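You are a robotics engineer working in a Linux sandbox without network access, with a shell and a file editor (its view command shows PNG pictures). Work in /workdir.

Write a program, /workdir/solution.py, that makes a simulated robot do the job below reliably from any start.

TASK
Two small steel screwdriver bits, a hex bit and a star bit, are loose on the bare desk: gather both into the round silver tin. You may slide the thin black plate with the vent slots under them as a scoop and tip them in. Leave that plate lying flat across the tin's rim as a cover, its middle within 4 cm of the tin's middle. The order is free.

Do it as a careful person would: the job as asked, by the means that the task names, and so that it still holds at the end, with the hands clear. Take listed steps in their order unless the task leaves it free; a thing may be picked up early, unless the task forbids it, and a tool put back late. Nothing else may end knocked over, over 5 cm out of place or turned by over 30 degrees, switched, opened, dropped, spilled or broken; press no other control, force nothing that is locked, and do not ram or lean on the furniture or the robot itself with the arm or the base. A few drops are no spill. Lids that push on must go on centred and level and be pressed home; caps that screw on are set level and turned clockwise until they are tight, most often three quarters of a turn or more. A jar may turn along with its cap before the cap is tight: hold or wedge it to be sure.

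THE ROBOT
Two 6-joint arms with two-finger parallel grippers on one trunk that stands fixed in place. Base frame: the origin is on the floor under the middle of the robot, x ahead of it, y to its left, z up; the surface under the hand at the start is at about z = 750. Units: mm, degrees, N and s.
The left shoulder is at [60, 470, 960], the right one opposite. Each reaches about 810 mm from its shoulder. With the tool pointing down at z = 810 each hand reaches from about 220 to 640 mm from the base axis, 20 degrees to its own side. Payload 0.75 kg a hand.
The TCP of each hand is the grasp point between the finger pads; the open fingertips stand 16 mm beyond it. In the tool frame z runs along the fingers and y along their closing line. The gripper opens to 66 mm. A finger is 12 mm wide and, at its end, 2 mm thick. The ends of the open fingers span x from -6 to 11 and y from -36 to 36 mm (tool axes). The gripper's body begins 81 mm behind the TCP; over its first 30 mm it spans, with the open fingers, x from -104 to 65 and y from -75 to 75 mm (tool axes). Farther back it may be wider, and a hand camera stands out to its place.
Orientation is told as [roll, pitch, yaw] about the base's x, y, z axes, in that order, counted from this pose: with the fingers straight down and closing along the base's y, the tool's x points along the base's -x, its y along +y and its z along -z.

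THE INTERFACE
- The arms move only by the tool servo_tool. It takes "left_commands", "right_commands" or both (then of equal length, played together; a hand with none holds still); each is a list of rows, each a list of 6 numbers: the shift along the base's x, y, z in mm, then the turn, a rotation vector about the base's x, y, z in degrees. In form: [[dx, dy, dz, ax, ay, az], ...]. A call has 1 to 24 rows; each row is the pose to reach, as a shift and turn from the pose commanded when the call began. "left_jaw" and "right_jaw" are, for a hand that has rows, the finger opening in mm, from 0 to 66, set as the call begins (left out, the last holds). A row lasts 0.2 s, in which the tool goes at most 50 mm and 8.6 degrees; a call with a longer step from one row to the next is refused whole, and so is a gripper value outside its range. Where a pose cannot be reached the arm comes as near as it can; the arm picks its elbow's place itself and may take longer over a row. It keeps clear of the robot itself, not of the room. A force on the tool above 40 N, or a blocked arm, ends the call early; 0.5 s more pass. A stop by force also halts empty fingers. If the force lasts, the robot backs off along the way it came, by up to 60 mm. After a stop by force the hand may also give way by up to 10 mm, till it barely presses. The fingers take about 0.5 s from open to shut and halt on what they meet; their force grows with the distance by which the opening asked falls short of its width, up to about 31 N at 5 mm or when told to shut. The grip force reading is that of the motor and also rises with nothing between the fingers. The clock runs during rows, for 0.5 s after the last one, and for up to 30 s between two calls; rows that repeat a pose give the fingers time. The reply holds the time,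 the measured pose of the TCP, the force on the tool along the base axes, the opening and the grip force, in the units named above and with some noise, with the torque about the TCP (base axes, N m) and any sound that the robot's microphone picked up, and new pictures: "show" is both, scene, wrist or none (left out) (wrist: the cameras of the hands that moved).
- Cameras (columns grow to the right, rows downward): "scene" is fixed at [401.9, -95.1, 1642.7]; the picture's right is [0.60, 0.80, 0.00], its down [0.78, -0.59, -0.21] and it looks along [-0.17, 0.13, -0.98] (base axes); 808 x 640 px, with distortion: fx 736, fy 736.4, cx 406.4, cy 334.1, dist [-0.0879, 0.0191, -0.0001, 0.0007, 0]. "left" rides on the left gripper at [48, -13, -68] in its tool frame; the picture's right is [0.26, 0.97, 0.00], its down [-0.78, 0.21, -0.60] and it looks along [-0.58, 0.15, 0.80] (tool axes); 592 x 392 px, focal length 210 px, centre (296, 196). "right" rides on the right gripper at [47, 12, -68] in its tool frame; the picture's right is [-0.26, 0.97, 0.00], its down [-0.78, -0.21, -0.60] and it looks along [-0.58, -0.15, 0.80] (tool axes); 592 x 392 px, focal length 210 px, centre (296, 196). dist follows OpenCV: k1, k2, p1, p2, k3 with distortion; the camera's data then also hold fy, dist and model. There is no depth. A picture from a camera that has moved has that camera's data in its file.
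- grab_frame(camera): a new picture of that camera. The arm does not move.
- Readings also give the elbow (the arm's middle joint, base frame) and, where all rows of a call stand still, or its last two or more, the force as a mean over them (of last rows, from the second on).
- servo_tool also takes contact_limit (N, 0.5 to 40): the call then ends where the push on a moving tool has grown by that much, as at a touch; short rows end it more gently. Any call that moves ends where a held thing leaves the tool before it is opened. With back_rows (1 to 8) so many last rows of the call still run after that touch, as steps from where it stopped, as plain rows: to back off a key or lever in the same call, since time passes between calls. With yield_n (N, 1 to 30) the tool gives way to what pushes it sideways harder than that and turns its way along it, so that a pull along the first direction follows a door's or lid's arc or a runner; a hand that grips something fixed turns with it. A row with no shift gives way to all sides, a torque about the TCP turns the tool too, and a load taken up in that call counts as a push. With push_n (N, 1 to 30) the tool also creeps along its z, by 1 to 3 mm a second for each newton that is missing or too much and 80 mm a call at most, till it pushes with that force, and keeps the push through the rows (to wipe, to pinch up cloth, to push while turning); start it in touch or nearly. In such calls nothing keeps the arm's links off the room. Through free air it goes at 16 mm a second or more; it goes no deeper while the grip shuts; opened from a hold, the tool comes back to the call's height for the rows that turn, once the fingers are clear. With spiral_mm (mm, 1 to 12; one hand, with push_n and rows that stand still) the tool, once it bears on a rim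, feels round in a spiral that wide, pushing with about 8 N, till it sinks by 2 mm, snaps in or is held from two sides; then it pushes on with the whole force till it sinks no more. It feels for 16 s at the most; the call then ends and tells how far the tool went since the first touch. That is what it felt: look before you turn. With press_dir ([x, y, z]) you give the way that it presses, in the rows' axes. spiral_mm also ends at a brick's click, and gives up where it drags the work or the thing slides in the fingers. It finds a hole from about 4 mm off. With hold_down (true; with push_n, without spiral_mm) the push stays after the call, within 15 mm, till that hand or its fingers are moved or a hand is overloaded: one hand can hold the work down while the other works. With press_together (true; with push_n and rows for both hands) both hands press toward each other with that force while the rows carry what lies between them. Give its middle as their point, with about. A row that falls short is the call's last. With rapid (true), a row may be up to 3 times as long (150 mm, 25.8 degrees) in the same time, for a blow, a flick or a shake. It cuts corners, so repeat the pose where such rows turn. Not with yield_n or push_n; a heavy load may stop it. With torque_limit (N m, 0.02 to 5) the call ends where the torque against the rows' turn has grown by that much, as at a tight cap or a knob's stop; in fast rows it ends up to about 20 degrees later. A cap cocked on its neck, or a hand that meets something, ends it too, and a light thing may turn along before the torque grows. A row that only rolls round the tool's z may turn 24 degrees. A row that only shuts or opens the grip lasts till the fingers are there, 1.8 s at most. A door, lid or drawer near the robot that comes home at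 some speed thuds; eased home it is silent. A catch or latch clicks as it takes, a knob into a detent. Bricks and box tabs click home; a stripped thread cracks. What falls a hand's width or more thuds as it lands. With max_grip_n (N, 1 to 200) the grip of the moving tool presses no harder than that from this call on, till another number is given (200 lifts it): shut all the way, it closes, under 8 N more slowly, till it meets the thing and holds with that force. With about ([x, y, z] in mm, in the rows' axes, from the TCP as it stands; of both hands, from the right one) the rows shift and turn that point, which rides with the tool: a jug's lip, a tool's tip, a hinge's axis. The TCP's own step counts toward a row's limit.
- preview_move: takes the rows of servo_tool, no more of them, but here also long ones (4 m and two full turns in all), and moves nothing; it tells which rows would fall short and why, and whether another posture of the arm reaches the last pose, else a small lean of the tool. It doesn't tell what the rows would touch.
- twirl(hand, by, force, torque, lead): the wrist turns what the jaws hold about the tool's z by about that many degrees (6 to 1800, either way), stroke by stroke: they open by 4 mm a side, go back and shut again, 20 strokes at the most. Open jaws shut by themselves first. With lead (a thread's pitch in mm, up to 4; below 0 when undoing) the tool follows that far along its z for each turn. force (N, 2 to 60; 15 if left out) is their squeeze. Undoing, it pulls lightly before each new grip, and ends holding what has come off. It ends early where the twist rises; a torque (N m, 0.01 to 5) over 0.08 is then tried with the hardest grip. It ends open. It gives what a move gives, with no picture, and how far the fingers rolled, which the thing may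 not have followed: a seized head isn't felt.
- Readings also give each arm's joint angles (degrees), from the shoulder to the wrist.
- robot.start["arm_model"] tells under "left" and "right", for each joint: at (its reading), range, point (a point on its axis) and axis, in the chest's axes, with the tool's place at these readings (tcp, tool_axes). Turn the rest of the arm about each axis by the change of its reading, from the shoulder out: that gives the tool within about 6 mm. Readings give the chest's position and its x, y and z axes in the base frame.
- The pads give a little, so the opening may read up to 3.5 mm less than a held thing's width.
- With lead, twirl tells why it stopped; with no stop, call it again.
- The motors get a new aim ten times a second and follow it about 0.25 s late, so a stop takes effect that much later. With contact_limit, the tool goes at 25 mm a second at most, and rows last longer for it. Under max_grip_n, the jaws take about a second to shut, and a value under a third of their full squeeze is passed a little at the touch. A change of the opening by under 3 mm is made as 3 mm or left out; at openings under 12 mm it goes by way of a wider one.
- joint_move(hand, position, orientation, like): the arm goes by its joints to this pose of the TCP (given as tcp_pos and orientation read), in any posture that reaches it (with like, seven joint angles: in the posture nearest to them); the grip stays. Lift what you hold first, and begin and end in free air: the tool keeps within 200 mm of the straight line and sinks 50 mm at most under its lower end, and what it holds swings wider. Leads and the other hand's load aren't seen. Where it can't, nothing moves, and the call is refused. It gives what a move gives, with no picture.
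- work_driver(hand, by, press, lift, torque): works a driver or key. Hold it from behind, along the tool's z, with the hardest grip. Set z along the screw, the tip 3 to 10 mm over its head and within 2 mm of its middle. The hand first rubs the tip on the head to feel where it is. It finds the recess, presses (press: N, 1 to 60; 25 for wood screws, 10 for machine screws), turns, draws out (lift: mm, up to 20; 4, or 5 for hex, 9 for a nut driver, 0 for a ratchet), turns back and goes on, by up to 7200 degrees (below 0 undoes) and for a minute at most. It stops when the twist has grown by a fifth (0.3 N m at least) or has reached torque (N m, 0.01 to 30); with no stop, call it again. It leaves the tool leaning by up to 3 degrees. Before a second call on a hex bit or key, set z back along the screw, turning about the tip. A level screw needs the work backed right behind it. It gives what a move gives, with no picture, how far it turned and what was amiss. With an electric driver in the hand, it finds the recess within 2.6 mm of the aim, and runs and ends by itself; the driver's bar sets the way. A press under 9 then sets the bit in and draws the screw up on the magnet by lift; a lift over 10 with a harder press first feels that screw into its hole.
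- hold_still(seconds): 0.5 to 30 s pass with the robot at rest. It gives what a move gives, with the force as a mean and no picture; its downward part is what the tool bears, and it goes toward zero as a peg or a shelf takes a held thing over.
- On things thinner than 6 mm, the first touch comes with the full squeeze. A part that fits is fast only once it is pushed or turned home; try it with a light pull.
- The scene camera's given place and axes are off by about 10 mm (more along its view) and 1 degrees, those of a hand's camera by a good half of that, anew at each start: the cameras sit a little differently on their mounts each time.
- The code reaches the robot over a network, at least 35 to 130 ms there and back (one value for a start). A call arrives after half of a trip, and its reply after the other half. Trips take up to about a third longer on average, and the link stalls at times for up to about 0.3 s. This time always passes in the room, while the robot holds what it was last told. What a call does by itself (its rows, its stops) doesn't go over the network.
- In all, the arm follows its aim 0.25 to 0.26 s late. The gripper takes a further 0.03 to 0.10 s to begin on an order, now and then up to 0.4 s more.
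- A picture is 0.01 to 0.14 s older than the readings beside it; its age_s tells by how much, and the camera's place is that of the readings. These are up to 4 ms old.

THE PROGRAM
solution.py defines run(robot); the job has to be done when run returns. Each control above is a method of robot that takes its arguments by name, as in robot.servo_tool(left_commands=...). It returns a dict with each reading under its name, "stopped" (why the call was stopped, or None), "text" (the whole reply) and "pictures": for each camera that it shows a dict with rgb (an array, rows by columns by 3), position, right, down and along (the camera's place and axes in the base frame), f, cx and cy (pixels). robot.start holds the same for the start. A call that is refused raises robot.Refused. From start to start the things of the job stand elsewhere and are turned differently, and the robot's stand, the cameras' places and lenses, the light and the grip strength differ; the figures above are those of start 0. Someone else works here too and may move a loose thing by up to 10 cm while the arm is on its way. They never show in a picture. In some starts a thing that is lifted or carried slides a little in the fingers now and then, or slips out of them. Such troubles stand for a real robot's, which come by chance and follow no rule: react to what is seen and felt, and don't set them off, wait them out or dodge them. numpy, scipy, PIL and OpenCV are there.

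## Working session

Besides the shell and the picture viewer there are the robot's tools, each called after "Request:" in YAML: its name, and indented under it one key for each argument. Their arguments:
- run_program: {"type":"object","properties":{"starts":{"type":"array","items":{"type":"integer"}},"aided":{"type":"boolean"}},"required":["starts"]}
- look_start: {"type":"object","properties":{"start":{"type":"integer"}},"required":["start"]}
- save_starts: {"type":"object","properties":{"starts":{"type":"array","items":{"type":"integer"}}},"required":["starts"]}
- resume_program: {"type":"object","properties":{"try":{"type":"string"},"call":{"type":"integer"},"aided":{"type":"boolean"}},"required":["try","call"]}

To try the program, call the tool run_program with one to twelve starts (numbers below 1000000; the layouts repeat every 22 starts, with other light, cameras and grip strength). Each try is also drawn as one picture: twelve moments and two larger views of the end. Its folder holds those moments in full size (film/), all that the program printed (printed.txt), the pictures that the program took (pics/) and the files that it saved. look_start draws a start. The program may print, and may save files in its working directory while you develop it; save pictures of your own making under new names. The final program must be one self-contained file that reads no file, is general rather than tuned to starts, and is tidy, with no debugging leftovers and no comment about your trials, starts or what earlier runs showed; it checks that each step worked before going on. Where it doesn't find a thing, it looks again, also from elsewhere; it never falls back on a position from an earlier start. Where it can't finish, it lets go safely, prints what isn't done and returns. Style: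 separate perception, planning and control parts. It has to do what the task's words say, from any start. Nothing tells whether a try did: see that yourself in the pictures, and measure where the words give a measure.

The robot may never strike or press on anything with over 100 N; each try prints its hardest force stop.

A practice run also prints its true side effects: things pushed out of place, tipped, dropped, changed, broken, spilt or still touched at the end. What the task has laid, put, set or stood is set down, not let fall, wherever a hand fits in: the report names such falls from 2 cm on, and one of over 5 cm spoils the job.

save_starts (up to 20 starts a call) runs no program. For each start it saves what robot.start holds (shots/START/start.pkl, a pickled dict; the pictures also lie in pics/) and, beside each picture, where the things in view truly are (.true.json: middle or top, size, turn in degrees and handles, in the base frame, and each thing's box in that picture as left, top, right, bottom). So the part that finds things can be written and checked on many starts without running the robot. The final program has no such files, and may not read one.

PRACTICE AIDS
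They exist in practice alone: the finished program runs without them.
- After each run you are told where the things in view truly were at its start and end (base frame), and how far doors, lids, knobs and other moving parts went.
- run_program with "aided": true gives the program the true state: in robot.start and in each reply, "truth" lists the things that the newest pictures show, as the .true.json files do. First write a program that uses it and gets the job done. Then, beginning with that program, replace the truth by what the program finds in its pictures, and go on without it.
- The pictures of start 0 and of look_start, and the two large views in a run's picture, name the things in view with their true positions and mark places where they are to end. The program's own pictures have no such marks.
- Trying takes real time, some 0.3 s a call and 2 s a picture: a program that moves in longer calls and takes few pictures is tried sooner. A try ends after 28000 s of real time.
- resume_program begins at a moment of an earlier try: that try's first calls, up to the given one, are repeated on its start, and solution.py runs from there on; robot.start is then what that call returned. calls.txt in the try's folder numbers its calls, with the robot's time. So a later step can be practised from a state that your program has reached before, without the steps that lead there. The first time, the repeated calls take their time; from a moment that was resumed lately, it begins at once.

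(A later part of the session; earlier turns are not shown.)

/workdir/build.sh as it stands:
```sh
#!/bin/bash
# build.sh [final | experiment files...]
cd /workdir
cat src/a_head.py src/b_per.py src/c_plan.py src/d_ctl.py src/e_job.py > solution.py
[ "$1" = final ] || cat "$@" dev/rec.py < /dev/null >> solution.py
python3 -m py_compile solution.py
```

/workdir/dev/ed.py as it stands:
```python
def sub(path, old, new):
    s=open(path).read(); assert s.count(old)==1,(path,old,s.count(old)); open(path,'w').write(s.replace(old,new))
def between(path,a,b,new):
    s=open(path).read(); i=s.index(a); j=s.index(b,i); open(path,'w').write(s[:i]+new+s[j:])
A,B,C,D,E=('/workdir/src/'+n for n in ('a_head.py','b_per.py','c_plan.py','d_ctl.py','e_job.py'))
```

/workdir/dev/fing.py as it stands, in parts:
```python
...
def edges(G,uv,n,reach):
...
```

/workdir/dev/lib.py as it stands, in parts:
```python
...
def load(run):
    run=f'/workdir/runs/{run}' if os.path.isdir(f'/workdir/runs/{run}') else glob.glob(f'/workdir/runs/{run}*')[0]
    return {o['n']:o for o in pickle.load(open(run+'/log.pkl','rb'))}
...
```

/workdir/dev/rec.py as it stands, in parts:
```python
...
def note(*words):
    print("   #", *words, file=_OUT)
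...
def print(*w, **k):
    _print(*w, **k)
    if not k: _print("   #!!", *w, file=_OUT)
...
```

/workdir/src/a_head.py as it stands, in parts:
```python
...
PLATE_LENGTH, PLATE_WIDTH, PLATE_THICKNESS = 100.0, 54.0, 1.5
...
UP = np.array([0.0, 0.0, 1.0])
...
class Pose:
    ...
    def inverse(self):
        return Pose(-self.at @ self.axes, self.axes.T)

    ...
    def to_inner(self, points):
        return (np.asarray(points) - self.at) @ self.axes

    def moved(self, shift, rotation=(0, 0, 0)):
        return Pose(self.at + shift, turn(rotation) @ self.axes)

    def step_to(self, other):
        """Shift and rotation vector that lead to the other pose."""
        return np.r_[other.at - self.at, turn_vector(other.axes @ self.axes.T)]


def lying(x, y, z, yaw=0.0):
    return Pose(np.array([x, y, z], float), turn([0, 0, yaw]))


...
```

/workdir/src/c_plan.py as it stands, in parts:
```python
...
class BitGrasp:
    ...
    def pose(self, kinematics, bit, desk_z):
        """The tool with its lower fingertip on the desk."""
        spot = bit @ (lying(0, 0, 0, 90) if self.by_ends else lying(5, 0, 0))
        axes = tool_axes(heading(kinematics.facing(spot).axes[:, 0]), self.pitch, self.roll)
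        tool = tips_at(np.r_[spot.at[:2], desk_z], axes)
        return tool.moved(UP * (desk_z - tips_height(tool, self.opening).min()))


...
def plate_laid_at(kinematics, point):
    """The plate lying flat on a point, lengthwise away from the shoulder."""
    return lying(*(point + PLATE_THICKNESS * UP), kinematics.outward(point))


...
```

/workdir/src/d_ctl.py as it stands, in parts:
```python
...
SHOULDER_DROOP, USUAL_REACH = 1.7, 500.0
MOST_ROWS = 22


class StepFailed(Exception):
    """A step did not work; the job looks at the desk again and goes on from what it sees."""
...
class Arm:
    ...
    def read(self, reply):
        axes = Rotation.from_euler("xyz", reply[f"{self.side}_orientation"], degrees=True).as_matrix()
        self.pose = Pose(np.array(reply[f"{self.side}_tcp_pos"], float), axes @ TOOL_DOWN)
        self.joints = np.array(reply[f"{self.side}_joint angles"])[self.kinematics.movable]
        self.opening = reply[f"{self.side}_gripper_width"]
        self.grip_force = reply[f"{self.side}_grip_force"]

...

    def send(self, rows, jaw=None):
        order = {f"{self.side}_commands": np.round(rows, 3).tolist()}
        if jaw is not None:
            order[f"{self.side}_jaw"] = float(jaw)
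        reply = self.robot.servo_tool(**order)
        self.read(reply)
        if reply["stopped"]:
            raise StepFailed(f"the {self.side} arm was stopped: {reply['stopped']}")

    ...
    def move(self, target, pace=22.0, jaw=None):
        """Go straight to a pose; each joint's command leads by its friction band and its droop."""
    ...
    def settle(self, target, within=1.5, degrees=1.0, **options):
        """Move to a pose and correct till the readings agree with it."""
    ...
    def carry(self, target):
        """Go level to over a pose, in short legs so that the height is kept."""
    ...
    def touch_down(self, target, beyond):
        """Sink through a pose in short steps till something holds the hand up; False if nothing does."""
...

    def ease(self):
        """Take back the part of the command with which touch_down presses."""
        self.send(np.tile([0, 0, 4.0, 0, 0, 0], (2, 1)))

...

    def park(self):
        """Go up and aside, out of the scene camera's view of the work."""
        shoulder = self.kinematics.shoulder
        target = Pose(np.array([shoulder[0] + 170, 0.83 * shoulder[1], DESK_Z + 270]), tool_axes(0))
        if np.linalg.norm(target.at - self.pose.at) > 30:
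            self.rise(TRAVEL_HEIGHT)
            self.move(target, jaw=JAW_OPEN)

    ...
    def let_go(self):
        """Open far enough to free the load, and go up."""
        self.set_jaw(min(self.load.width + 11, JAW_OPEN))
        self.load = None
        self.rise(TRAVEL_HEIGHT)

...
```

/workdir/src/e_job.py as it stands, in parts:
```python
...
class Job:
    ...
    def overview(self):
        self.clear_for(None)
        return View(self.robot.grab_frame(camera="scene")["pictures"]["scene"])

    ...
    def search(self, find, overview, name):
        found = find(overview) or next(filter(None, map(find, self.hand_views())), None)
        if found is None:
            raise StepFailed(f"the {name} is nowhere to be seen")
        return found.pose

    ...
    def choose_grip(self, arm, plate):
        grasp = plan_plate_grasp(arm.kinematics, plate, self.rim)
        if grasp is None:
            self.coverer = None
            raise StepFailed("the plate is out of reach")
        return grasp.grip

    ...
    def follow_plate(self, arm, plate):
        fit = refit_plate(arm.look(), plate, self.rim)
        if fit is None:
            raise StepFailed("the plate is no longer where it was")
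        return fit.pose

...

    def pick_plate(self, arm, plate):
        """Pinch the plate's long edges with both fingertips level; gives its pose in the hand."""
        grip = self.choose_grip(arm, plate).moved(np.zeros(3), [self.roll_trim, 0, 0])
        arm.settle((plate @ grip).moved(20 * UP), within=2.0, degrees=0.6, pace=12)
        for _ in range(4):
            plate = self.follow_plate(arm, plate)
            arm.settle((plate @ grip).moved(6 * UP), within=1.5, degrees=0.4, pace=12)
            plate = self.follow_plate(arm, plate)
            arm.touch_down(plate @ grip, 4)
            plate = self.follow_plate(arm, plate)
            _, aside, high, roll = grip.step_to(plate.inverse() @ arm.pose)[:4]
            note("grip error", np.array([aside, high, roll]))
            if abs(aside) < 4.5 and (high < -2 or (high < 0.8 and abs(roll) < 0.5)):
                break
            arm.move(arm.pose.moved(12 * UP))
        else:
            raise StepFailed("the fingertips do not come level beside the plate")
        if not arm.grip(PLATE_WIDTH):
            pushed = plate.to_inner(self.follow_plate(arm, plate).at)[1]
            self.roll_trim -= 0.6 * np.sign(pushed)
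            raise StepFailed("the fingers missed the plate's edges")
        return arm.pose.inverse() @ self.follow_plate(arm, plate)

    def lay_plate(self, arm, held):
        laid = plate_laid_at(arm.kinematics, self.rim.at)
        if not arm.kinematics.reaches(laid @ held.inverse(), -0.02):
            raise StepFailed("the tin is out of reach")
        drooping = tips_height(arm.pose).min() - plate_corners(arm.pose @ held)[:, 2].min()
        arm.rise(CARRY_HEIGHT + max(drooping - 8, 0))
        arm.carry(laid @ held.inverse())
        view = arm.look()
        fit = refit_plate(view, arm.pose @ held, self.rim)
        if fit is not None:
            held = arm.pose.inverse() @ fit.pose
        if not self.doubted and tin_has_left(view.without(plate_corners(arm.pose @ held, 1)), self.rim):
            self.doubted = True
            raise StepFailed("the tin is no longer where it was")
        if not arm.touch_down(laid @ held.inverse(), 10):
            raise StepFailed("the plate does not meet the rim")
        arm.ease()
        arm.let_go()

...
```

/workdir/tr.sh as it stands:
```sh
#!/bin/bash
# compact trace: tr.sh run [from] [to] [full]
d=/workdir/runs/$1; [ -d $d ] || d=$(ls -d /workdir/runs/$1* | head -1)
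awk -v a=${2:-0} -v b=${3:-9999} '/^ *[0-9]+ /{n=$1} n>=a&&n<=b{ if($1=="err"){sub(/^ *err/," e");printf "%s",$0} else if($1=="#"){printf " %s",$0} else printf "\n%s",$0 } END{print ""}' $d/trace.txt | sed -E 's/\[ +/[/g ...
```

```bash
cd /workdir; ./tr.sh 012_start4 62 151 full | cut -c1-190
```

```text
 62 l p[486.4 217.6 765.8] o[0.2 4 -11.8] Fz11.1 w20.2 e [0.1 -0.1 2.4]
 63 l p[489 218.4 765.7] o[-0.2 3.7 -11.5] Fz10.1 w2.9 g30 
 64 l p[486 216.9 801.6] o[0 4.3 -11.9] Fz-8.4 w2.9 g30 e [-3 -1.5 -7.2]
 65 l p[488.2 216.7 808.8] o[-0.1 3.8 -11.4] Fz-8.4 w2.9 g30 e [-0.8 -1.7 -0]
 66 l p[482.3 205.9 809.5] o[-0.1 3.6 -14.5] Fz1.8 w2.9 g30 e [-0.8 3.3 0.7]
 67 l p[463.4 146 811.1] o[-0.4 2 -26.1] Fz1.2 w2.9 g30 e [0.6 -0.1 2.1]
 68 l p[443.3 89 807.4] o[-0.4 1.3 -37.9] Fz1.3 w2.9 g30 e [0.8 -0.7 -1.8]
 69 l p[423.7 35.1 810] o[0 -0.3 -48.9] Fz1.3 w2.9 g30 e [0.6 -0.5 0.6]
 70 picture left # find_tin [429.8 45.4 777.3] y0 s0.34 # fit_rim [433.2 46.2 776.9] y0 n[1.8 -1.6] 60/64
 71 l p[427.9 35.9 774.6] o[0.1 0.1 -49.4] Fz4.3 w2.9 g31 e [-0.6 -0.4 0.6]
 72 l p[429.3 35 774.2] o[0.1 -0.4 -49.4] Fz4.0 w14.8 
 73 l p[428.4 36 835] o[0.2 0.2 -49.5] Fz-7.3 w14.8 e [-0.9 1 -1.4]
 74 l p[434.7 44.3 838.1] o[-0.1 -5.3 -48.8] Fz-2.4 w65.9 e [-0.1 -1.7 1.5]
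 75 picture left # find_tin [431.2 48.2 777.3] y0 s0.83 # fit_rim [432 48.2 775.5] y0 n[1.1 -3.2] 114/120 # count_bits_in_tin 2
 76 l p[229 391.6 1018.4] o[0.1 0.2 0.1] Fz1.7 w65.9 e [-1.2 1.5 -1.6]
 77 picture scene # find_plate [390 230 751.5]] y0 s0.99 # plan_plate_grasp P(p-10 a0 c0.0) # plan_plate_grasp None
 78 l p[425.2 38.4 866.3] o[-0.1 -0.2 -50.1] Fz-2.2 w65.9 e [2.2 2.7 0.2]
 79 l p[423.3 35.6 836.1] o[-0.1 0.1 -50.3] Fz3.8 w65.9 e [0.3 -0.1 0]
 80 picture left # find_tin [432 46 777.3] y0 s0.84 # fit_rim [433 47.5 777.8] y0 n[2 -3.3] 114/117 # count_bits_in_tin 2
 81 l p[386.9 242.1 850.2] o[0 -5.1 -90.3] Fz-3.2 w65.9 e [-3.1 -2.7 -1.6]
 82 l p[390.8 244.6 822.9] o[0.3 -5.1 -90] Fz5.5 w65.9 e [0.8 -0.2 1.1]
 83 picture left # find_plate [398 238 751.8]] y85 n[1.3 -2.4] 138/138 # measure_plate [398.9 235.6 750.1]] # covers False # plan_plate_grasp P(p-10 a0 c0.0) # plan_plate_shift None # plan_p
 84 l p[398.4 233.6 786.4] o[-1.8 -7.1 -94.9] Fz4.3 w65.9 e [-0.5 2.3 0.7]
 85 l p[399.4 230.9 785.5] o[-1.5 -8 -94.9] Fz5.3 w65.9 e [0.5 -0.4 -0.2]
 86 picture left # refit_plate None
 #!! Trying again: the plate is no longer where it was.
 87 l p[399.3 229.8 836.7] o[-1.8 -8.1 -95] Fz-9.9 w65.9 e [-0.1 -1.1 -1.5]
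 88 l p[229.6 391 1018.6] o[0.5 0.3 0] Fz-9.3 w65.9 e [-0.6 0.9 -1.4]
 89 picture scene # find_plate [414 326 751.5]] y0 s0.99 # plan_plate_grasp P(p-10 a0 c0.0) # plan_plate_grasp None
 90 l p[425.7 35 867.7] o[-0.3 -0.2 -50.1] Fz-2.6 w65.9 e [2.7 -0.7 1.6]
 91 l p[421.8 36.6 836.7] o[0.2 0.2 -50.6] Fz5.4 w65.9 e [-1.2 0.9 0.6]
 92 picture left # find_tin [430 46 777.3] y0 s0.85 # fit_rim [432.6 47.3 777.5] y0 n[1.8 -3.3] 115/116 # count_bits_in_tin 2
 93 l p[413.3 340.4 851.4] o[-0.1 -4.8 -90.1] Fz-5.3 w65.9 e [-0.7 -0.4 -0.4]
 94 l p[414.9 341.4 823.4] o[0.1 -4.9 -89.8] Fz5.8 w65.9 e [0.9 0.6 1.6]
 95 picture left # find_plate [416 324 751.8]] y84 n[1.7 -1.8] 138/138 # measure_plate [418.1 323.7 750.4]] # covers False # plan_plate_grasp P(p-10 a0 c0.0) # plan_plate_shift None # plan_p
 96 l p[416.2 319.7 784.2] o[-2 -8.4 -95.3] Fz5.0 w65.9 e [-2 0.2 -1.9]
 97 l p[418.4 318.4 786.1] o[-1.9 -8.5 -95.4] Fz0.7 w65.9 e [0.2 -1.1 0]
 98 picture left # refit_plate [420.9 322.1 751.3]] 131/132
 99 l p[421.5 317.6 772.4] o[-1.4 -8.9 -95.7] Fz5.1 w65.9 e [0.6 -0.4 -0.6]
100 picture left # refit_plate [421.4 321.7 751.1]] 130/131
101 l p[422.8 317.8 771.1] o[-1.1 -8.9 -95.8] Fz5.4 w65.9 e [1.3 0.2 1.2]
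102 l p[422.7 317.8 768] o[-1 -8.8 -95.8] Fz6.0 w65.9 e [-0.1 0 -0.6]
103 l p[422.9 317.9 766.9] o[-1 -8.8 -95.8] Fz7.5 w65.9 e [0.2 0.1 1.4]
104 l p[423.1 318 766.8] o[-1 -8.8 -95.9] Fz16.5 w65.9 e [0.2 0.1 2.4]
105 picture left # refit_plate [421.6 321.8 751.1]] 131/131 # grip error [1.5 0 0.4]
106 l p[420.7 317.3 766.7] o[-1.4 -8.9 -95.7] Fz15.7 w54.4 g30 
107 picture left # refit_plate [420.7 321 751.3]] 113/115
108 l p[424.3 317.9 807.9] o[-0.9 -8.6 -95.8] Fz-0.5 w47.2 stopped in row 6 (left hand): the held thing left the tool; the commanded pose is now the measured one 
 #!! Trying again: the left arm was stopped: stopped in row 6 (left hand): the held thing left the tool; the commanded pose is now the measured one.
109 l p[424.4 317.3 807.7] o[-0.9 -8.7 -95.8] Fz-0.6 w65.2 
110 l p[426.4 317 840.6] o[-0.8 -8.6 -95.9] Fz-10.6 w65.2 e [2 -0.3 2.7]
111 l p[230.1 389.5 1018.3] o[0.8 0.2 0] Fz-9.3 w65.2 e [-0.1 -0.6 -1.7]
112 picture scene # find_plate [412 322 751.5]] y0 s0.99 # plan_plate_grasp P(p-10 a0 c0.0) # plan_plate_grasp None
113 l p[423.2 35.1 868.6] o[-0.3 -0.3 -50] Fz-0.8 w65.2 e [0.2 -0.6 2.5]
114 l p[423.6 36.5 837.9] o[0 0.1 -50.4] Fz5.2 w65.2 e [0.6 0.8 1.8]
115 picture left # find_tin [432 46 777.3] y0 s0.86 # fit_rim [432.6 47.2 777.6] y0 n[1.8 -3.8] 115/120 # count_bits_in_tin 2
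116 l p[411.5 337 847.4] o[-0.1 -5 -89.9] Fz-3.9 w65.2 e [-0.5 0.2 -4.4]
117 l p[412.6 336.8 823.7] o[0.1 -5.1 -89.8] Fz6.5 w65.2 e [0.6 -0 1.9]
118 picture left # find_plate [418 326 751.8]] y84 n[1.4 -1.7] 138/138 # measure_plate [418.5 323.7 750]] # covers False # plan_plate_grasp P(p-10 a0 c0.0) # plan_plate_shift None # plan_pla
119 l p[418.2 320.2 786.7] o[-1.7 -8.2 -96] Fz6.0 w65.2 e [-0.3 0.7 1.1]
120 picture left # refit_plate [420.4 322.7 751.2]] 134/134
121 l p[420.3 317.6 773.5] o[-1.2 -8.8 -95.9] Fz5.8 w65.2 e [-0 -1 0.6]
122 picture left # refit_plate [420.7 322 751.2]] 129/129
123 l p[420.7 317 770.4] o[-1.2 -9.1 -96.1] Fz5.0 w65.2 e [0.4 -0.6 -0.6]
124 l p[421 316.7 768.2] o[-1.1 -9.1 -96.1] Fz6.5 w65.2 e [0.3 -0.3 0.3]
125 l p[421.4 316.8 767] o[-1 -9.1 -96.1] Fz8.5 w65.5 e [0.4 0.1 1.3]
126 l p[421.7 316.9 767] o[-1 -9.2 -96.1] Fz13.6 w65.9 g2 e [0.3 0.1 2.5]
127 picture left # refit_plate [421.1 321.8 751.3]] 128/128 # grip error [0.7 0 0.4]
128 l p[420.1 316.6 766.9] o[-1.3 -9.3 -95.8] Fz15.9 w54.4 g30 
129 picture left # refit_plate [420.3 321.4 751.6]] 111/111
130 l p[419.7 318 804.7] o[-1.7 -8.9 -95.8] Fz-9.3 w54.4 g30 e [-0.4 1.4 -6.4]
131 l p[420.5 316.6 810.6] o[-1.2 -9.3 -95.8] Fz-9.6 w54.4 g30 e [0.4 0 -0.5]
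132 l p[422.1 302 813.4] o[-0.8 -9.4 -93] Fz2.0 w54.4 g30 e [0.8 0.4 2.8]
133 l p[424.4 242.3 809.8] o[-0.6 -9.3 -83.1] Fz3.5 w54.4 g30 e [-0.3 0.6 -0.8]
134 l p[427.6 182.2 811.5] o[-0.8 -9.9 -72.4] Fz1.0 w54.4 g29 e [-0.4 0.4 0.9]
135 l p[433.8 122.1 809.9] o[-0.4 -10.1 -62.1] Fz0.9 w54.4 g30 e [2.5 0.2 -0.8]
136 l p[433.2 62.9 810.4] o[-0.1 -10.2 -52] Fz1.8 w54.4 g30 e [-1.4 0.9 -0.3]
137 l p[435.5 44 811.5] o[0 -10.6 -48.5] Fz0.4 w54.4 g30 e [-0.1 0.1 0.8]
138 picture left # refit_plate [432.6 47.4 796.2] y-49 94/111 # tin_has_left False
139 l p[435.6 42.2 799.6] o[0 -11 -48.5] Fz4.9 w54.4 g30 e [0 -1.6 1.2]
140 l p[435.4 42.4 796.1] o[0 -10.9 -48.5] Fz5.2 w54.4 g30 e [-0.2 0.2 -1]
141 l p[435.6 42.2 794.2] o[0 -10.9 -48.5] Fz6.5 w54.4 g30 e [0.2 -0.2 0.6]
142 l p[435.8 42.2 793.4] o[0.1 -11 -48.6] Fz5.4 w54.4 g30 e [0.2 0 1.7]
143 l p[435.9 41.9 792.5] o[0.1 -10.9 -48.6] Fz7.6 w54.4 g30 e [0.1 -0.3 1.6]
144 l p[436.1 41.7 792.4] o[0.1 -10.9 -48.6] Fz9.7 w54.4 g30 e [0.2 -0.2 2.4]
145 l p[436.2 41.6 792.4] o[0.1 -10.9 -48.6] Fz5.9 w54.4 g30 
146 l p[434.3 42.3 788] o[-0.1 -10.3 -48.7] Fz2.5 w65.2 
147 l p[434.5 41.5 839.5] o[-0.3 -10.6 -48.7] Fz-8.6 w65.2 e [0.2 -0.8 1.9]
148 l p[423.9 57.9 847.7] o[0.1 -5 -48.5] Fz-8.5 w65.2 e [1.1 -0.5 -0.1]
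149 picture left # find_plate [454.6 35.2 751.8]] y132 s0.80 # refit_plate [431.3 46.9 776.5]] 101/138 # find_plate [434.6 47.2 768]] y132 n[0.4 -3.4] 102/138 # measure_plate [431.1 47.1 776
150 l p[228.9 390 1016.3] o[-0.1 0.1 -0.1] Fz3.4 w65.2 e [-1.3 -0.1 -3.7]
151 picture scene
```

```bash
cd /workdir; ./tr.sh 012_start4 0 62 full | cut -c1-200 | sed -n '1,200p' | awk 'NR>20'
```

```text
 19 l p[482.8 154.7 842.3] o[-0.1 3.5 -3.8] Fz-8.7 w15.1 e [1.9 -2.1 6.6]
 20 l p[480.9 157.7 837.4] o[0.5 3.7 -3.8] Fz4.6 w15.1 e [0 0.9 1.7]
 21 l p[231.7 390.5 1016.6] o[0.1 0.2 -0.2] Fz3.9 w65.9 e [1.5 0.4 -3.4]
 22 picture scene # find_tin [418 40 777] y0 s0.99 # find_bits [[465.4 217 752] y-7 s0.41; [485.2 -40.7 752] y1 s0.36] # plan_bit_grasps [] # plan_bit_grasps [G(e0 p-26 r0 o20.0 c7.2)] # plan_bit_gras
 23 r p[490.8 -41.8 851.9] o[0 -25.8 0.5] Fz-0.5 w65.9 e [0.8 -1.1 -1.2]
 24 r p[490.5 -40 824.9] o[0.2 -26.3 0.7] Fz6.1 w65.9 e [0.5 0.7 1.8]
 25 picture right # find_bits [[500.5 -41.7 752] y2 s0.43] # find_tin [513.3 -111 777] y0 s0.18 # fit_rim None # fit_rim None # find_plate [534.5 -119.7 751.5]] y132 s0.17 # find_plate [546.5 -117.7 7
 26 r p[504.9 -40.1 791.1] o[-0.1 -25.7 2.6] Fz3.3 w20.2 e [-0.3 1.5 -1]
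 27 picture right # find_bits [[499 -40.9 752] y3 s0.42]
 28 r p[504.6 -40.8 781.2] o[0 -26.3 2.4] Fz4.9 w20.2 e [0.9 -0.1 2.1]
 29 r p[501.4 -41.1 775.8] o[-0.3 -25.3 2.9] Fz3.3 w20.2 e [-2.3 -0.4 -3.3]
 30 r p[505 -40.2 781.2] o[0.3 -26.6 2.1] Fz-9.1 w20.2 e [1.3 0.5 2.1]
 31 r p[503.3 -40.6 779.8] o[0 -26.1 2.8] Fz2.1 w20.2 e [-0.4 0.1 0.7]
 32 picture right # find_bits [[499 -40.2 752] y3 s0.39]
 33 r p[502.2 -41.5 770.7] o[-0.3 -25.7 2.9] Fz6.4 w20.2 e [-1.5 -1.5 -1.4]
 34 r p[502.6 -40.8 769.3] o[-0.1 -25.8 2.9] Fz7.3 w20.2 e [0.4 0.7 1.1]
 35 r p[502.7 -40.6 769.3] o[-0.1 -25.8 2.9] Fz10.0 w20.5 e [0.1 0.2 2.5]
 36 r p[504.6 -40.8 769.1] o[-0.1 -25.8 2.7] Fz7.1 w2.9 g30 
 37 r p[503.6 -41 806.6] o[-0.4 -25.4 3.2] Fz-8.7 w2.9 g30 e [-1 -0.2 -5.7]
 38 r p[504.8 -40.3 813.6] o[0 -25.8 2.6] Fz-7.4 w2.9 g30 e [0.2 0.5 1.3]
 39 r p[496.1 -27.3 815.4] o[0.1 -25.4 8.7] Fz-7.1 w2.9 g30 e [0.6 2.2 2]
 40 r p[457.5 13.5 813.4] o[-0.6 -22.4 33.7] Fz2.8 w2.9 g30 e [-0.7 -0.4 0.7]
 41 r p[427.8 47 811.3] o[0 -19.7 53.8] Fz1.5 w2.9 g30 e [-0.4 -1.9 -0.9]
 42 picture right # find_tin [429.3 37 778.2] y0 s0.48 # fit_rim [430 36.6 775.6] y0 n[-1.1 1.6] 80/82
 43 r p[425.6 47.8 776] o[0 -20.6 54.2] Fz5.5 w2.9 g30 e [0.7 1.2 1.4]
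 44 r p[424.8 46.6 774.1] o[0 -20.3 54.2] Fz3.9 w14.8 
 45 r p[425.3 48.6 839.6] o[-0.2 -20.2 53.8] Fz-9.4 w14.8 e [0.5 2 0.4]
 46 r p[426.8 27.7 837.1] o[0.2 -15.2 53.8] Fz-5.1 w65.9 e [1.2 -0.5 0.8]
 47 picture right # find_tin [428 32.6 778.2] y0 s0.75 # fit_rim [430.4 35 775.1] y0 n[-0.4 2] 120/120 # count_bits_in_tin 1
 48 r p[328.1 -181.2 927.5] o[1.5 -7.6 26.6] Fz-2.5 w65.9 e [-0.3 0 -1]
 49 r p[230.4 -388.9 1018.6] o[0 0.5 0.5] Fz3.8 w65.9 e [0.4 1.2 -1.4] e [0.4 1.2 -1.4]
 50 picture scene # find_tin [418 40 777] y0 s0.99 # find_bits [[465.4 216.9 752] y-7 s0.41] # plan_bit_grasps [G(e0 p4 r0 o20.0 c2.5)] # plan_bit_grasps [] # plan_bit_grasps [G(e0 p4 r0 o20.0 c2.5)]
 51 l p[473.6 215.2 851.6] o[-0.2 4 -6.4] Fz-0.8 w65.9 e [-1.6 -0.6 1]
 52 l p[475.8 215.4 822.4] o[0.1 3.7 -6.8] Fz5.3 w65.9 e [0.6 -0.4 1.8]
 53 picture left # find_bits [[475.2 222.4 752.1] y-13 s0.40] # find_tin None # fit_rim None # find_plate [405.2 244.4 751.6]] y85 n[1.3 -1.2] 67/67 # find_plate [403.2 232.4 778.6]] y84 s0.27 # measu
 54 l p[486.2 220.7 789.9] o[0.1 3.6 -13.2] Fz4.9 w19.8 e [1.4 0.5 0.3]
 55 picture left # find_bits [[475.7 221.5 752.1] y-12 s0.41]
 56 l p[485.3 221 775.9] o[0.3 4.3 -12.1] Fz5.5 w19.8 e [-0 1.6 -0.7]
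 57 picture left # find_bits [[476 220.4 752.1] y-12 s0.17]
 58 l p[485 218.8 770.5] o[0.4 4.4 -12] Fz5.4 w19.8 e [-0.7 0.5 0.9]
 59 l p[485.5 218.2 767.9] o[0.3 4.3 -12] Fz5.0 w19.8 e [0.5 -0.6 -0.1]
 60 l p[486.2 217.9 766.1] o[0.2 4 -12] Fz4.6 w19.8 e [0.7 -0.3 0.7]
 61 l p[486.3 217.7 765.9] o[0.2 4 -11.9] Fz9.3 w19.8 e [0.1 -0.2 2.3]
 62 l p[486.4 217.6 765.8] o[0.2 4 -11.8] Fz11.1 w20.2 e [0.1 -0.1 2.4]
```

View /workdir/runs/012_start4/film.png

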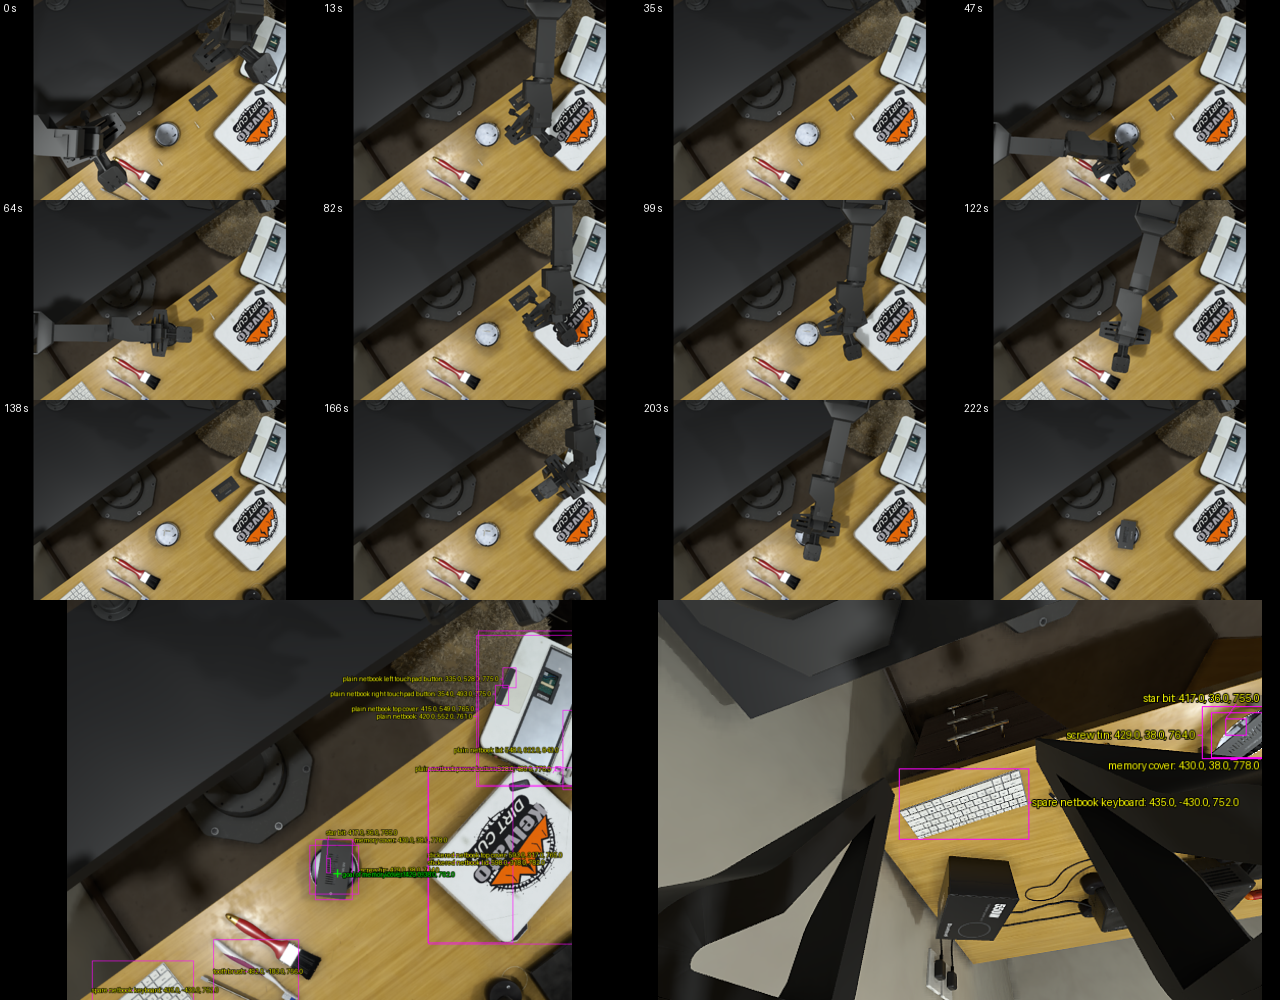

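```bash
cd /workdir; ./tr.sh 012_start4 10 19 full | cut -c1-200; grep -n "sound\|thud" runs/012_start4/calls.txt | head; sed -n 14,22p runs/012_start4/calls.txt | cut -c1-250
```

```text
 10 picture left # find_bits [[467.5 156.2 752] y-4 s0.29]
 11 l p[479.2 156 769.6] o[0.2 3.9 -4.1] Fz4.3 w19.8 e [1.8 0.6 0.1]
 12 l p[478.7 156.3 767.4] o[0.3 4 -4] Fz4.5 w19.8 e [-0.5 0.3 0.3]
 13 l p[479.6 155.8 766.4] o[0.2 3.8 -4] Fz6.3 w19.8 e [0.9 -0.5 1.5]
 14 l p[480.5 155.2 765.7] o[0.1 3.7 -4] Fz7.4 w19.8 e [0.9 -0.6 1.8]
 15 l p[480.5 155.3 765.7] o[0.2 3.7 -4] Fz9.9 w19.8 e [0 0.1 2.5]
 16 l p[481.4 157.5 765.4] o[0.4 3.8 -3.8] Fz9.6 w2.9 g30 
 17 l p[480.9 156.8 803.2] o[0.3 4 -3.8] Fz-0.5 w0.0 g24 stopped in row 6 (left hand): the held thing left the tool; the commanded pose is now the measured one 
 #!! Trying again: the left arm was stopped: stopped in row 6 (left hand): the held thing left the tool; the commanded pose is now the measured one.
 18 l p[480.9 156.8 803.1] o[0.3 4 -3.8] Fz0.9 w15.1 
 19 l p[482.8 154.7 842.3] o[-0.1 3.5 -3.8] Fz-8.7 w15.1 e [1.9 -2.1 6.6]
14 21.5 s servo_tool
15 22.5 s servo_tool
16 24.0 s servo_tool
17 26.1 s servo_tool
18 27.7 s servo_tool
19 29.2 s servo_tool
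20 30.2 s servo_tool
21 34.5 s servo_tool
22 34.6 s grab_frame
```

```bash
cd /workdir; cat dev/xlib.py | head -60; cat dev/e3.py | head -40; python3 - <<'EOF'
exec(open('dev/lib.py').read())
L=load('012_start8'); print(L[0].keys()); print(L[226].keys()); print(L[219]['text'])
EOF
```

```text
import numpy as np, pickle, cv2
from scipy.spatial.transform import Rotation as Ro
np.set_printoptions(precision=1,suppress=True,linewidth=200)
R0=np.diag([-1.,1,-1])
def RPY(o): return Ro.from_euler('xyz',o,degrees=True).as_matrix()@R0
def rv(R): return Ro.from_matrix(R).as_rotvec(degrees=True)
def RV(v): return Ro.from_rotvec(v,degrees=True).as_matrix()
def tool(yaw,pitch=0,roll=0): return RV([0,0,yaw])@RV([0,pitch,0])@RV([roll,0,0])@R0
LOG=[]
def save(): pickle.dump(LOG,open('log.pkl','wb'))
class Arm:
    def __init__(s,robot,h):
        s.r=robot;s.h=h;s.last=robot.start;s.cp=s.p.copy();s.cR=s.R.copy()
    @property
    def p(s): return np.array(s.last[s.h+'_tcp_pos'],float)
    @property
    def R(s): return RPY(s.last[s.h+'_orientation'])
    def call(s,rows,tag='',jaw=None,**k):
        a={s.h+'_commands':[[float(x) for x in r] for r in rows]}
        if jaw is not None: a[s.h+'_jaw']=jaw
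        s.last=o=s.r.servo_tool(**a,**k)
        s.cp=s.cp+np.array(rows[-1][:3]);s.cR=RV(rows[-1][3:])@s.cR
        h=s.h
        print(f"{len(LOG):3d} {tag:8s} t{o['time']:.1f} p{s.p} e{s.p-s.cp} eR{rv(s.R@s.cR.T)} F{np.array(o[h+'_wrist_force'])} T{o[h+'_ft_torque']} w{o[h+'_gripper_width']} g{o[h+'_grip_force']} {o['stopped'] or ''}")
        LOG.append(dict(o,tag=tag,cp=s.cp.copy(),cR=s.cR.copy()))
        return o
    def go(s,p,R=None,v=30,w=7,hold=1,**k):
        R=s.cR if R is None else R
        d=np.r_[np.array(p)-s.cp,rv(R@s.cR.T)]
        n=int(max(1,np.ceil(max(np.linalg.norm(d[:3])/v,np.linalg.norm(d[3:])/w))))
        m=int(np.ceil(n/(24-hold)))
        for i in range(m):
            nn=int(np.ceil(n/m))
            o=s.call([d/m*(j+1)/nn for j in range(nn)]+[d/m]*hold,**k)
        return o
    def to(s,p,R,it=2,show=None,**k):
        s.go(p,R,**k)
        for i in range(it):
            s.go(s.cp+np.array(p)-s.p,R@s.R.T@s.cR,tag='fix')
        if show: s.look()
    def look(s,cam=None,tag='look'):
        o=s.r.grab_frame(camera=cam or s.h); LOG.append(dict(s.last,pictures=o['pictures'],truth=o.get('truth'),tag=tag)); print(len(LOG)-1,'picture',cam or s.h); return o
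def truth(o,name):
    t=o['truth']
    if isinstance(t,dict): t=t.get('things',t)
    for x in t:
        if x['name']==name: return x
from scipy.ndimage import map_coordinates
from scipy.optimize import least_squares
def err(L,P):
    o=L.look(); p=o['pictures'][L.h]
    x,e,n=platepose(p,P)
    tcp=p['position']+x[:3]+RV(x[3:])@(L.p-p['position'])
    print('   true tcp',tcp,'dp',tcp-L.p,'drot',x[3:],'true R',rv(RV(x[3:])@L.R@tool(-90).T),n)
    return tcp-L.p,RV(x[3:])
def run(robot):
    P=np.array(truth(robot.start,'memory cover')['centre'])
    L=Arm(robot,'left')
    try:
      for pitch,roll in [(0,0),(-20,0),(-20,1.5),(-20,-1.5),(-35,0)]:
        print('=====',pitch,roll)
        R=tool(-90,pitch,roll)
        T=np.array([P[0],P[1],750])-16*R[:,2]
        L.to(T+[0,0,40],R,it=0,jaw=66)
        dp,dR=err(L,P)
        L.to(T+[0,0,18]-dp,dR.T@R)
        dp,dR=err(L,P)
        L.to(T+[0,0,10]-dp,dR.T@R,it=1)
        for i in range(12):
            z=L.p[2]
            L.go(L.cp+[0,0,-2],tag='down')
            if z-L.p[2]<0.6 and i>1: break
        L.call([[0]*6]*4,jaw=45,tag='close'); L.look()
        c=L.cp.copy()
        L.go(L.cp+[0,0,30],v=5,tag='lift'); o=L.look(); print('RESULT',pitch,roll,truth(o,'memory cover'))
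        L.go(c+[0,0,2],v=5,tag='lower')
        L.call([[0]*6]*4,jaw=66,tag='open')
        L.go(L.cp+[0,0,30],v=5,tag='lift'); o=L.look(); t=truth(o,'memory cover');print(t); P=np.array(t['centre'])
    finally: save()
dict_keys(['stopped', 'text', 'time', 'left_tcp_pos', 'left_orientation', 'left_wrist_force', 'left_ft_torque', 'left_gripper_width', 'left_grip_force', 'left_joint angles', 'left_elbow', 'right_tcp_pos', 'right_orientation', 'right_wrist_force', 'right_ft_torque', 'right_gripper_width', 'right_grip_force', 'right_joint angles', 'right_elbow', 'chest position', 'chest axes', 'pictures', 'arm_model', 'n', 'kind'])
dict_keys(['stopped', 'text', 'taken', 'pictures', 'n', 'kind', 'args', 'spy'])
time: 286.9
left_tcp_pos: [403.9, 3.6, 811.2]
left_orientation: [0.1, -25.4, -67.6]
left_wrist_force: [6.5, -8.1, 0.6]
left_ft_torque: [0.23, 0.21, -0.09]
left_gripper_width: 47.2
left_grip_force: 0.0
left_joint angles: [51.2, 40.7, 0.0, 80.7, 12.1, 34.7, -25.0]
left_elbow: [210.9, 282.1, 1148.0]
right_tcp_pos: [225.9, -392.6, 1019.1]
right_orientation: [0.0, 0.0, -0.1]
right_wrist_force: [0.7, 1.0, -0.1]
right_ft_torque: [-0.01, 0.02, -0.02]
right_gripper_width: 66.0
right_grip_force: 0.0
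right_joint angles: [25.0, -33.5, 0.0, 128.1, 0.1, 85.4, 25.0]
right_elbow: [-44.9, -518.9, 1243.1]
left joints allow a turn about the tool's z of: [150.0, -200.0]
chest position: [-0.0, 0.0, 960.0]
chest axes: [[1.0, 0.0, 0.0], [0.0, 1.0, 0.0], [0.0, 0.0, 1.0]]
stops so far: 1, the hardest at 40 N
stopped in row 5 (left hand): the held thing left the tool; the commanded pose is now the measured one
```

```bash
cd /workdir; cat > /tmp/e.py <<'EOF'
exec(open('dev/ed.py').read())
between(E,'    def pick_plate(','    def lay_plate(',
'''    def level_fingertips(self, arm, plate, grip):
        """Roll the hand where it stands till both fingertips are low enough to catch the plate's edges."""
        for _ in range(5):
            plate = self.follow_plate(arm, plate)
            _, aside, high, roll = grip.step_to(plate.inverse() @ arm.pose)[:4]
            note("grip error", np.array([aside, high, roll]))
            if abs(aside) > 4.5:
                break
            if high < -2 or (high < 0.8 and abs(roll) < 0.45):
                return True
            arm.nudge(-np.clip(2 * high - 0.5, 0, 2.5) * UP, -np.clip(roll, -1.5, 1.5) * plate.axes[:, 0])
        return False

    def pick_plate(self, arm, plate):
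        """Pinch the plate's long edges; gives its pose in the hand."""
        grip = self.choose_grip(arm, plate).moved(np.zeros(3), [self.roll_trim, 0, 0])
        arm.settle((plate @ grip).moved(20 * UP), within=2.0, degrees=0.6, pace=12)
        for _ in range(4):
            plate = self.follow_plate(arm, plate)
            arm.settle((plate @ grip).moved(6 * UP), within=1.5, degrees=0.4, pace=12)
            plate = self.follow_plate(arm, plate)
            arm.touch_down(plate @ grip, 4)
            if self.level_fingertips(arm, plate, grip):
                break
            arm.move(arm.pose.moved(12 * UP))
        else:
            raise StepFailed("the fingertips do not come level beside the plate")
        if not arm.grip(PLATE_WIDTH):
            pushed = plate.to_inner(self.follow_plate(arm, plate).at)[1]
            self.roll_trim -= 0.6 * np.sign(pushed)
            raise StepFailed("the fingers missed the plate's edges")
        return arm.pose.inverse() @ self.follow_plate(arm, plate)

''')
between(D,'    def ease(self)','    def park(self)',
'''    def nudge(self, shift, rotation=(0, 0, 0)):
        """Change the command a little, as for a hand that bears on something."""
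        self.send(np.tile(np.r_[shift, rotation], (2, 1)))

    def slide(self, shift):
        """Move sideways, bearing down on what the fingertips rest on."""
        count = min(int(np.ceil(np.linalg.norm(shift) / 3)), MOST_ROWS - 4)
        shares = np.r_[np.zeros(4), np.arange(1, count + 1) / count, 1.0]
        self.send(np.outer(shares, np.r_[shift, 0, 0, 0]), push_n=SLIDE_PRESS, press_dir=[0, 0, -1])

''')
sub(D,'''    def send(self, rows, jaw=None):
        order = {f"{self.side}_commands": np.round(rows, 3).tolist()}
''','''    def send(self, rows, jaw=None, **order):
        order[f"{self.side}_commands"] = np.round(rows, 3).tolist()
''')
sub(D,'MOST_ROWS = 22\n','MOST_ROWS = 22\nSLIDE_PRESS = 5.0\n')
sub(E,'        arm.ease()\n','        arm.nudge(4 * UP)\n')
EOF
python3 /tmp/e.py
cat > dev/drop.py <<'EOF'


# ---- experiment: let the plate go beside the tin, then recover
_DROPS = {8: (-70, 0, 0), 3: (-55, 8, 15), 5: (-26, 0, 0), 6: (0, 55, 0), 7: (-45, 35, 20), 10: (-82, -10, -10), 12: (-40, 0, 0), 14: (-20, 15, 10),
          15: (-62, -20, -15), 16: (-30, -20, 0), 17: (-10, 42, 10), 18: (-98, 0, 0), 19: (-35, 62, 0), 20: (-50, 20, 40)}
_TINS = {0: (394,-24), 1: (391,-50), 2: (395,-37), 3: (338,-22), 4: (429,39), 5: (377,-37), 6: (364,-46), 7: (341,-27), 8: (425,-61), 9: (333,81), 10: (385,-16), 11: (407,-19), 12: (398,-23), 13: (338,-111), 14: (392,-41), 15: (433,-36), 16: (445,-21), 17: (420,15), 18: (396,-42), 19: (389,-24), 20: (384,-70), 21: (400,-13)}
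def _truth(o, name):
    t = o.get("truth") or []
    if isinstance(t, dict): t = t.get("things", t)
    return next((x for x in t if x["name"] == name), None)
def _gather(self):
    self.rim = self.search(find_tin, self.overview(), "tin"); return True
Job.gather_bits = _gather
_lay = Job.lay_plate
def _lay2(self, arm, held):
    if getattr(self, "dropped", False): return _lay(self, arm, held)
    c = _truth(self.robot.start, "screw tin")["centre"]
    k = min(_TINS, key=lambda k: np.hypot(c[0] - _TINS[k][0], c[1] - _TINS[k][1]))
    a, b, yaw = _DROPS.get(k, (-60, 0, 0))
    arm.carry(plate_laid_at(arm.kinematics, self.rim.at) @ lying(a, b, 0, yaw) @ held.inverse())
    self.dropped = True; note("DROP", a, b, yaw)
    arm.let_go()
    raise StepFailed("dropped on purpose")
Job.lay_plate = _lay2
EOF
./build.sh dev/drop.py
```

```text
(no output)
```

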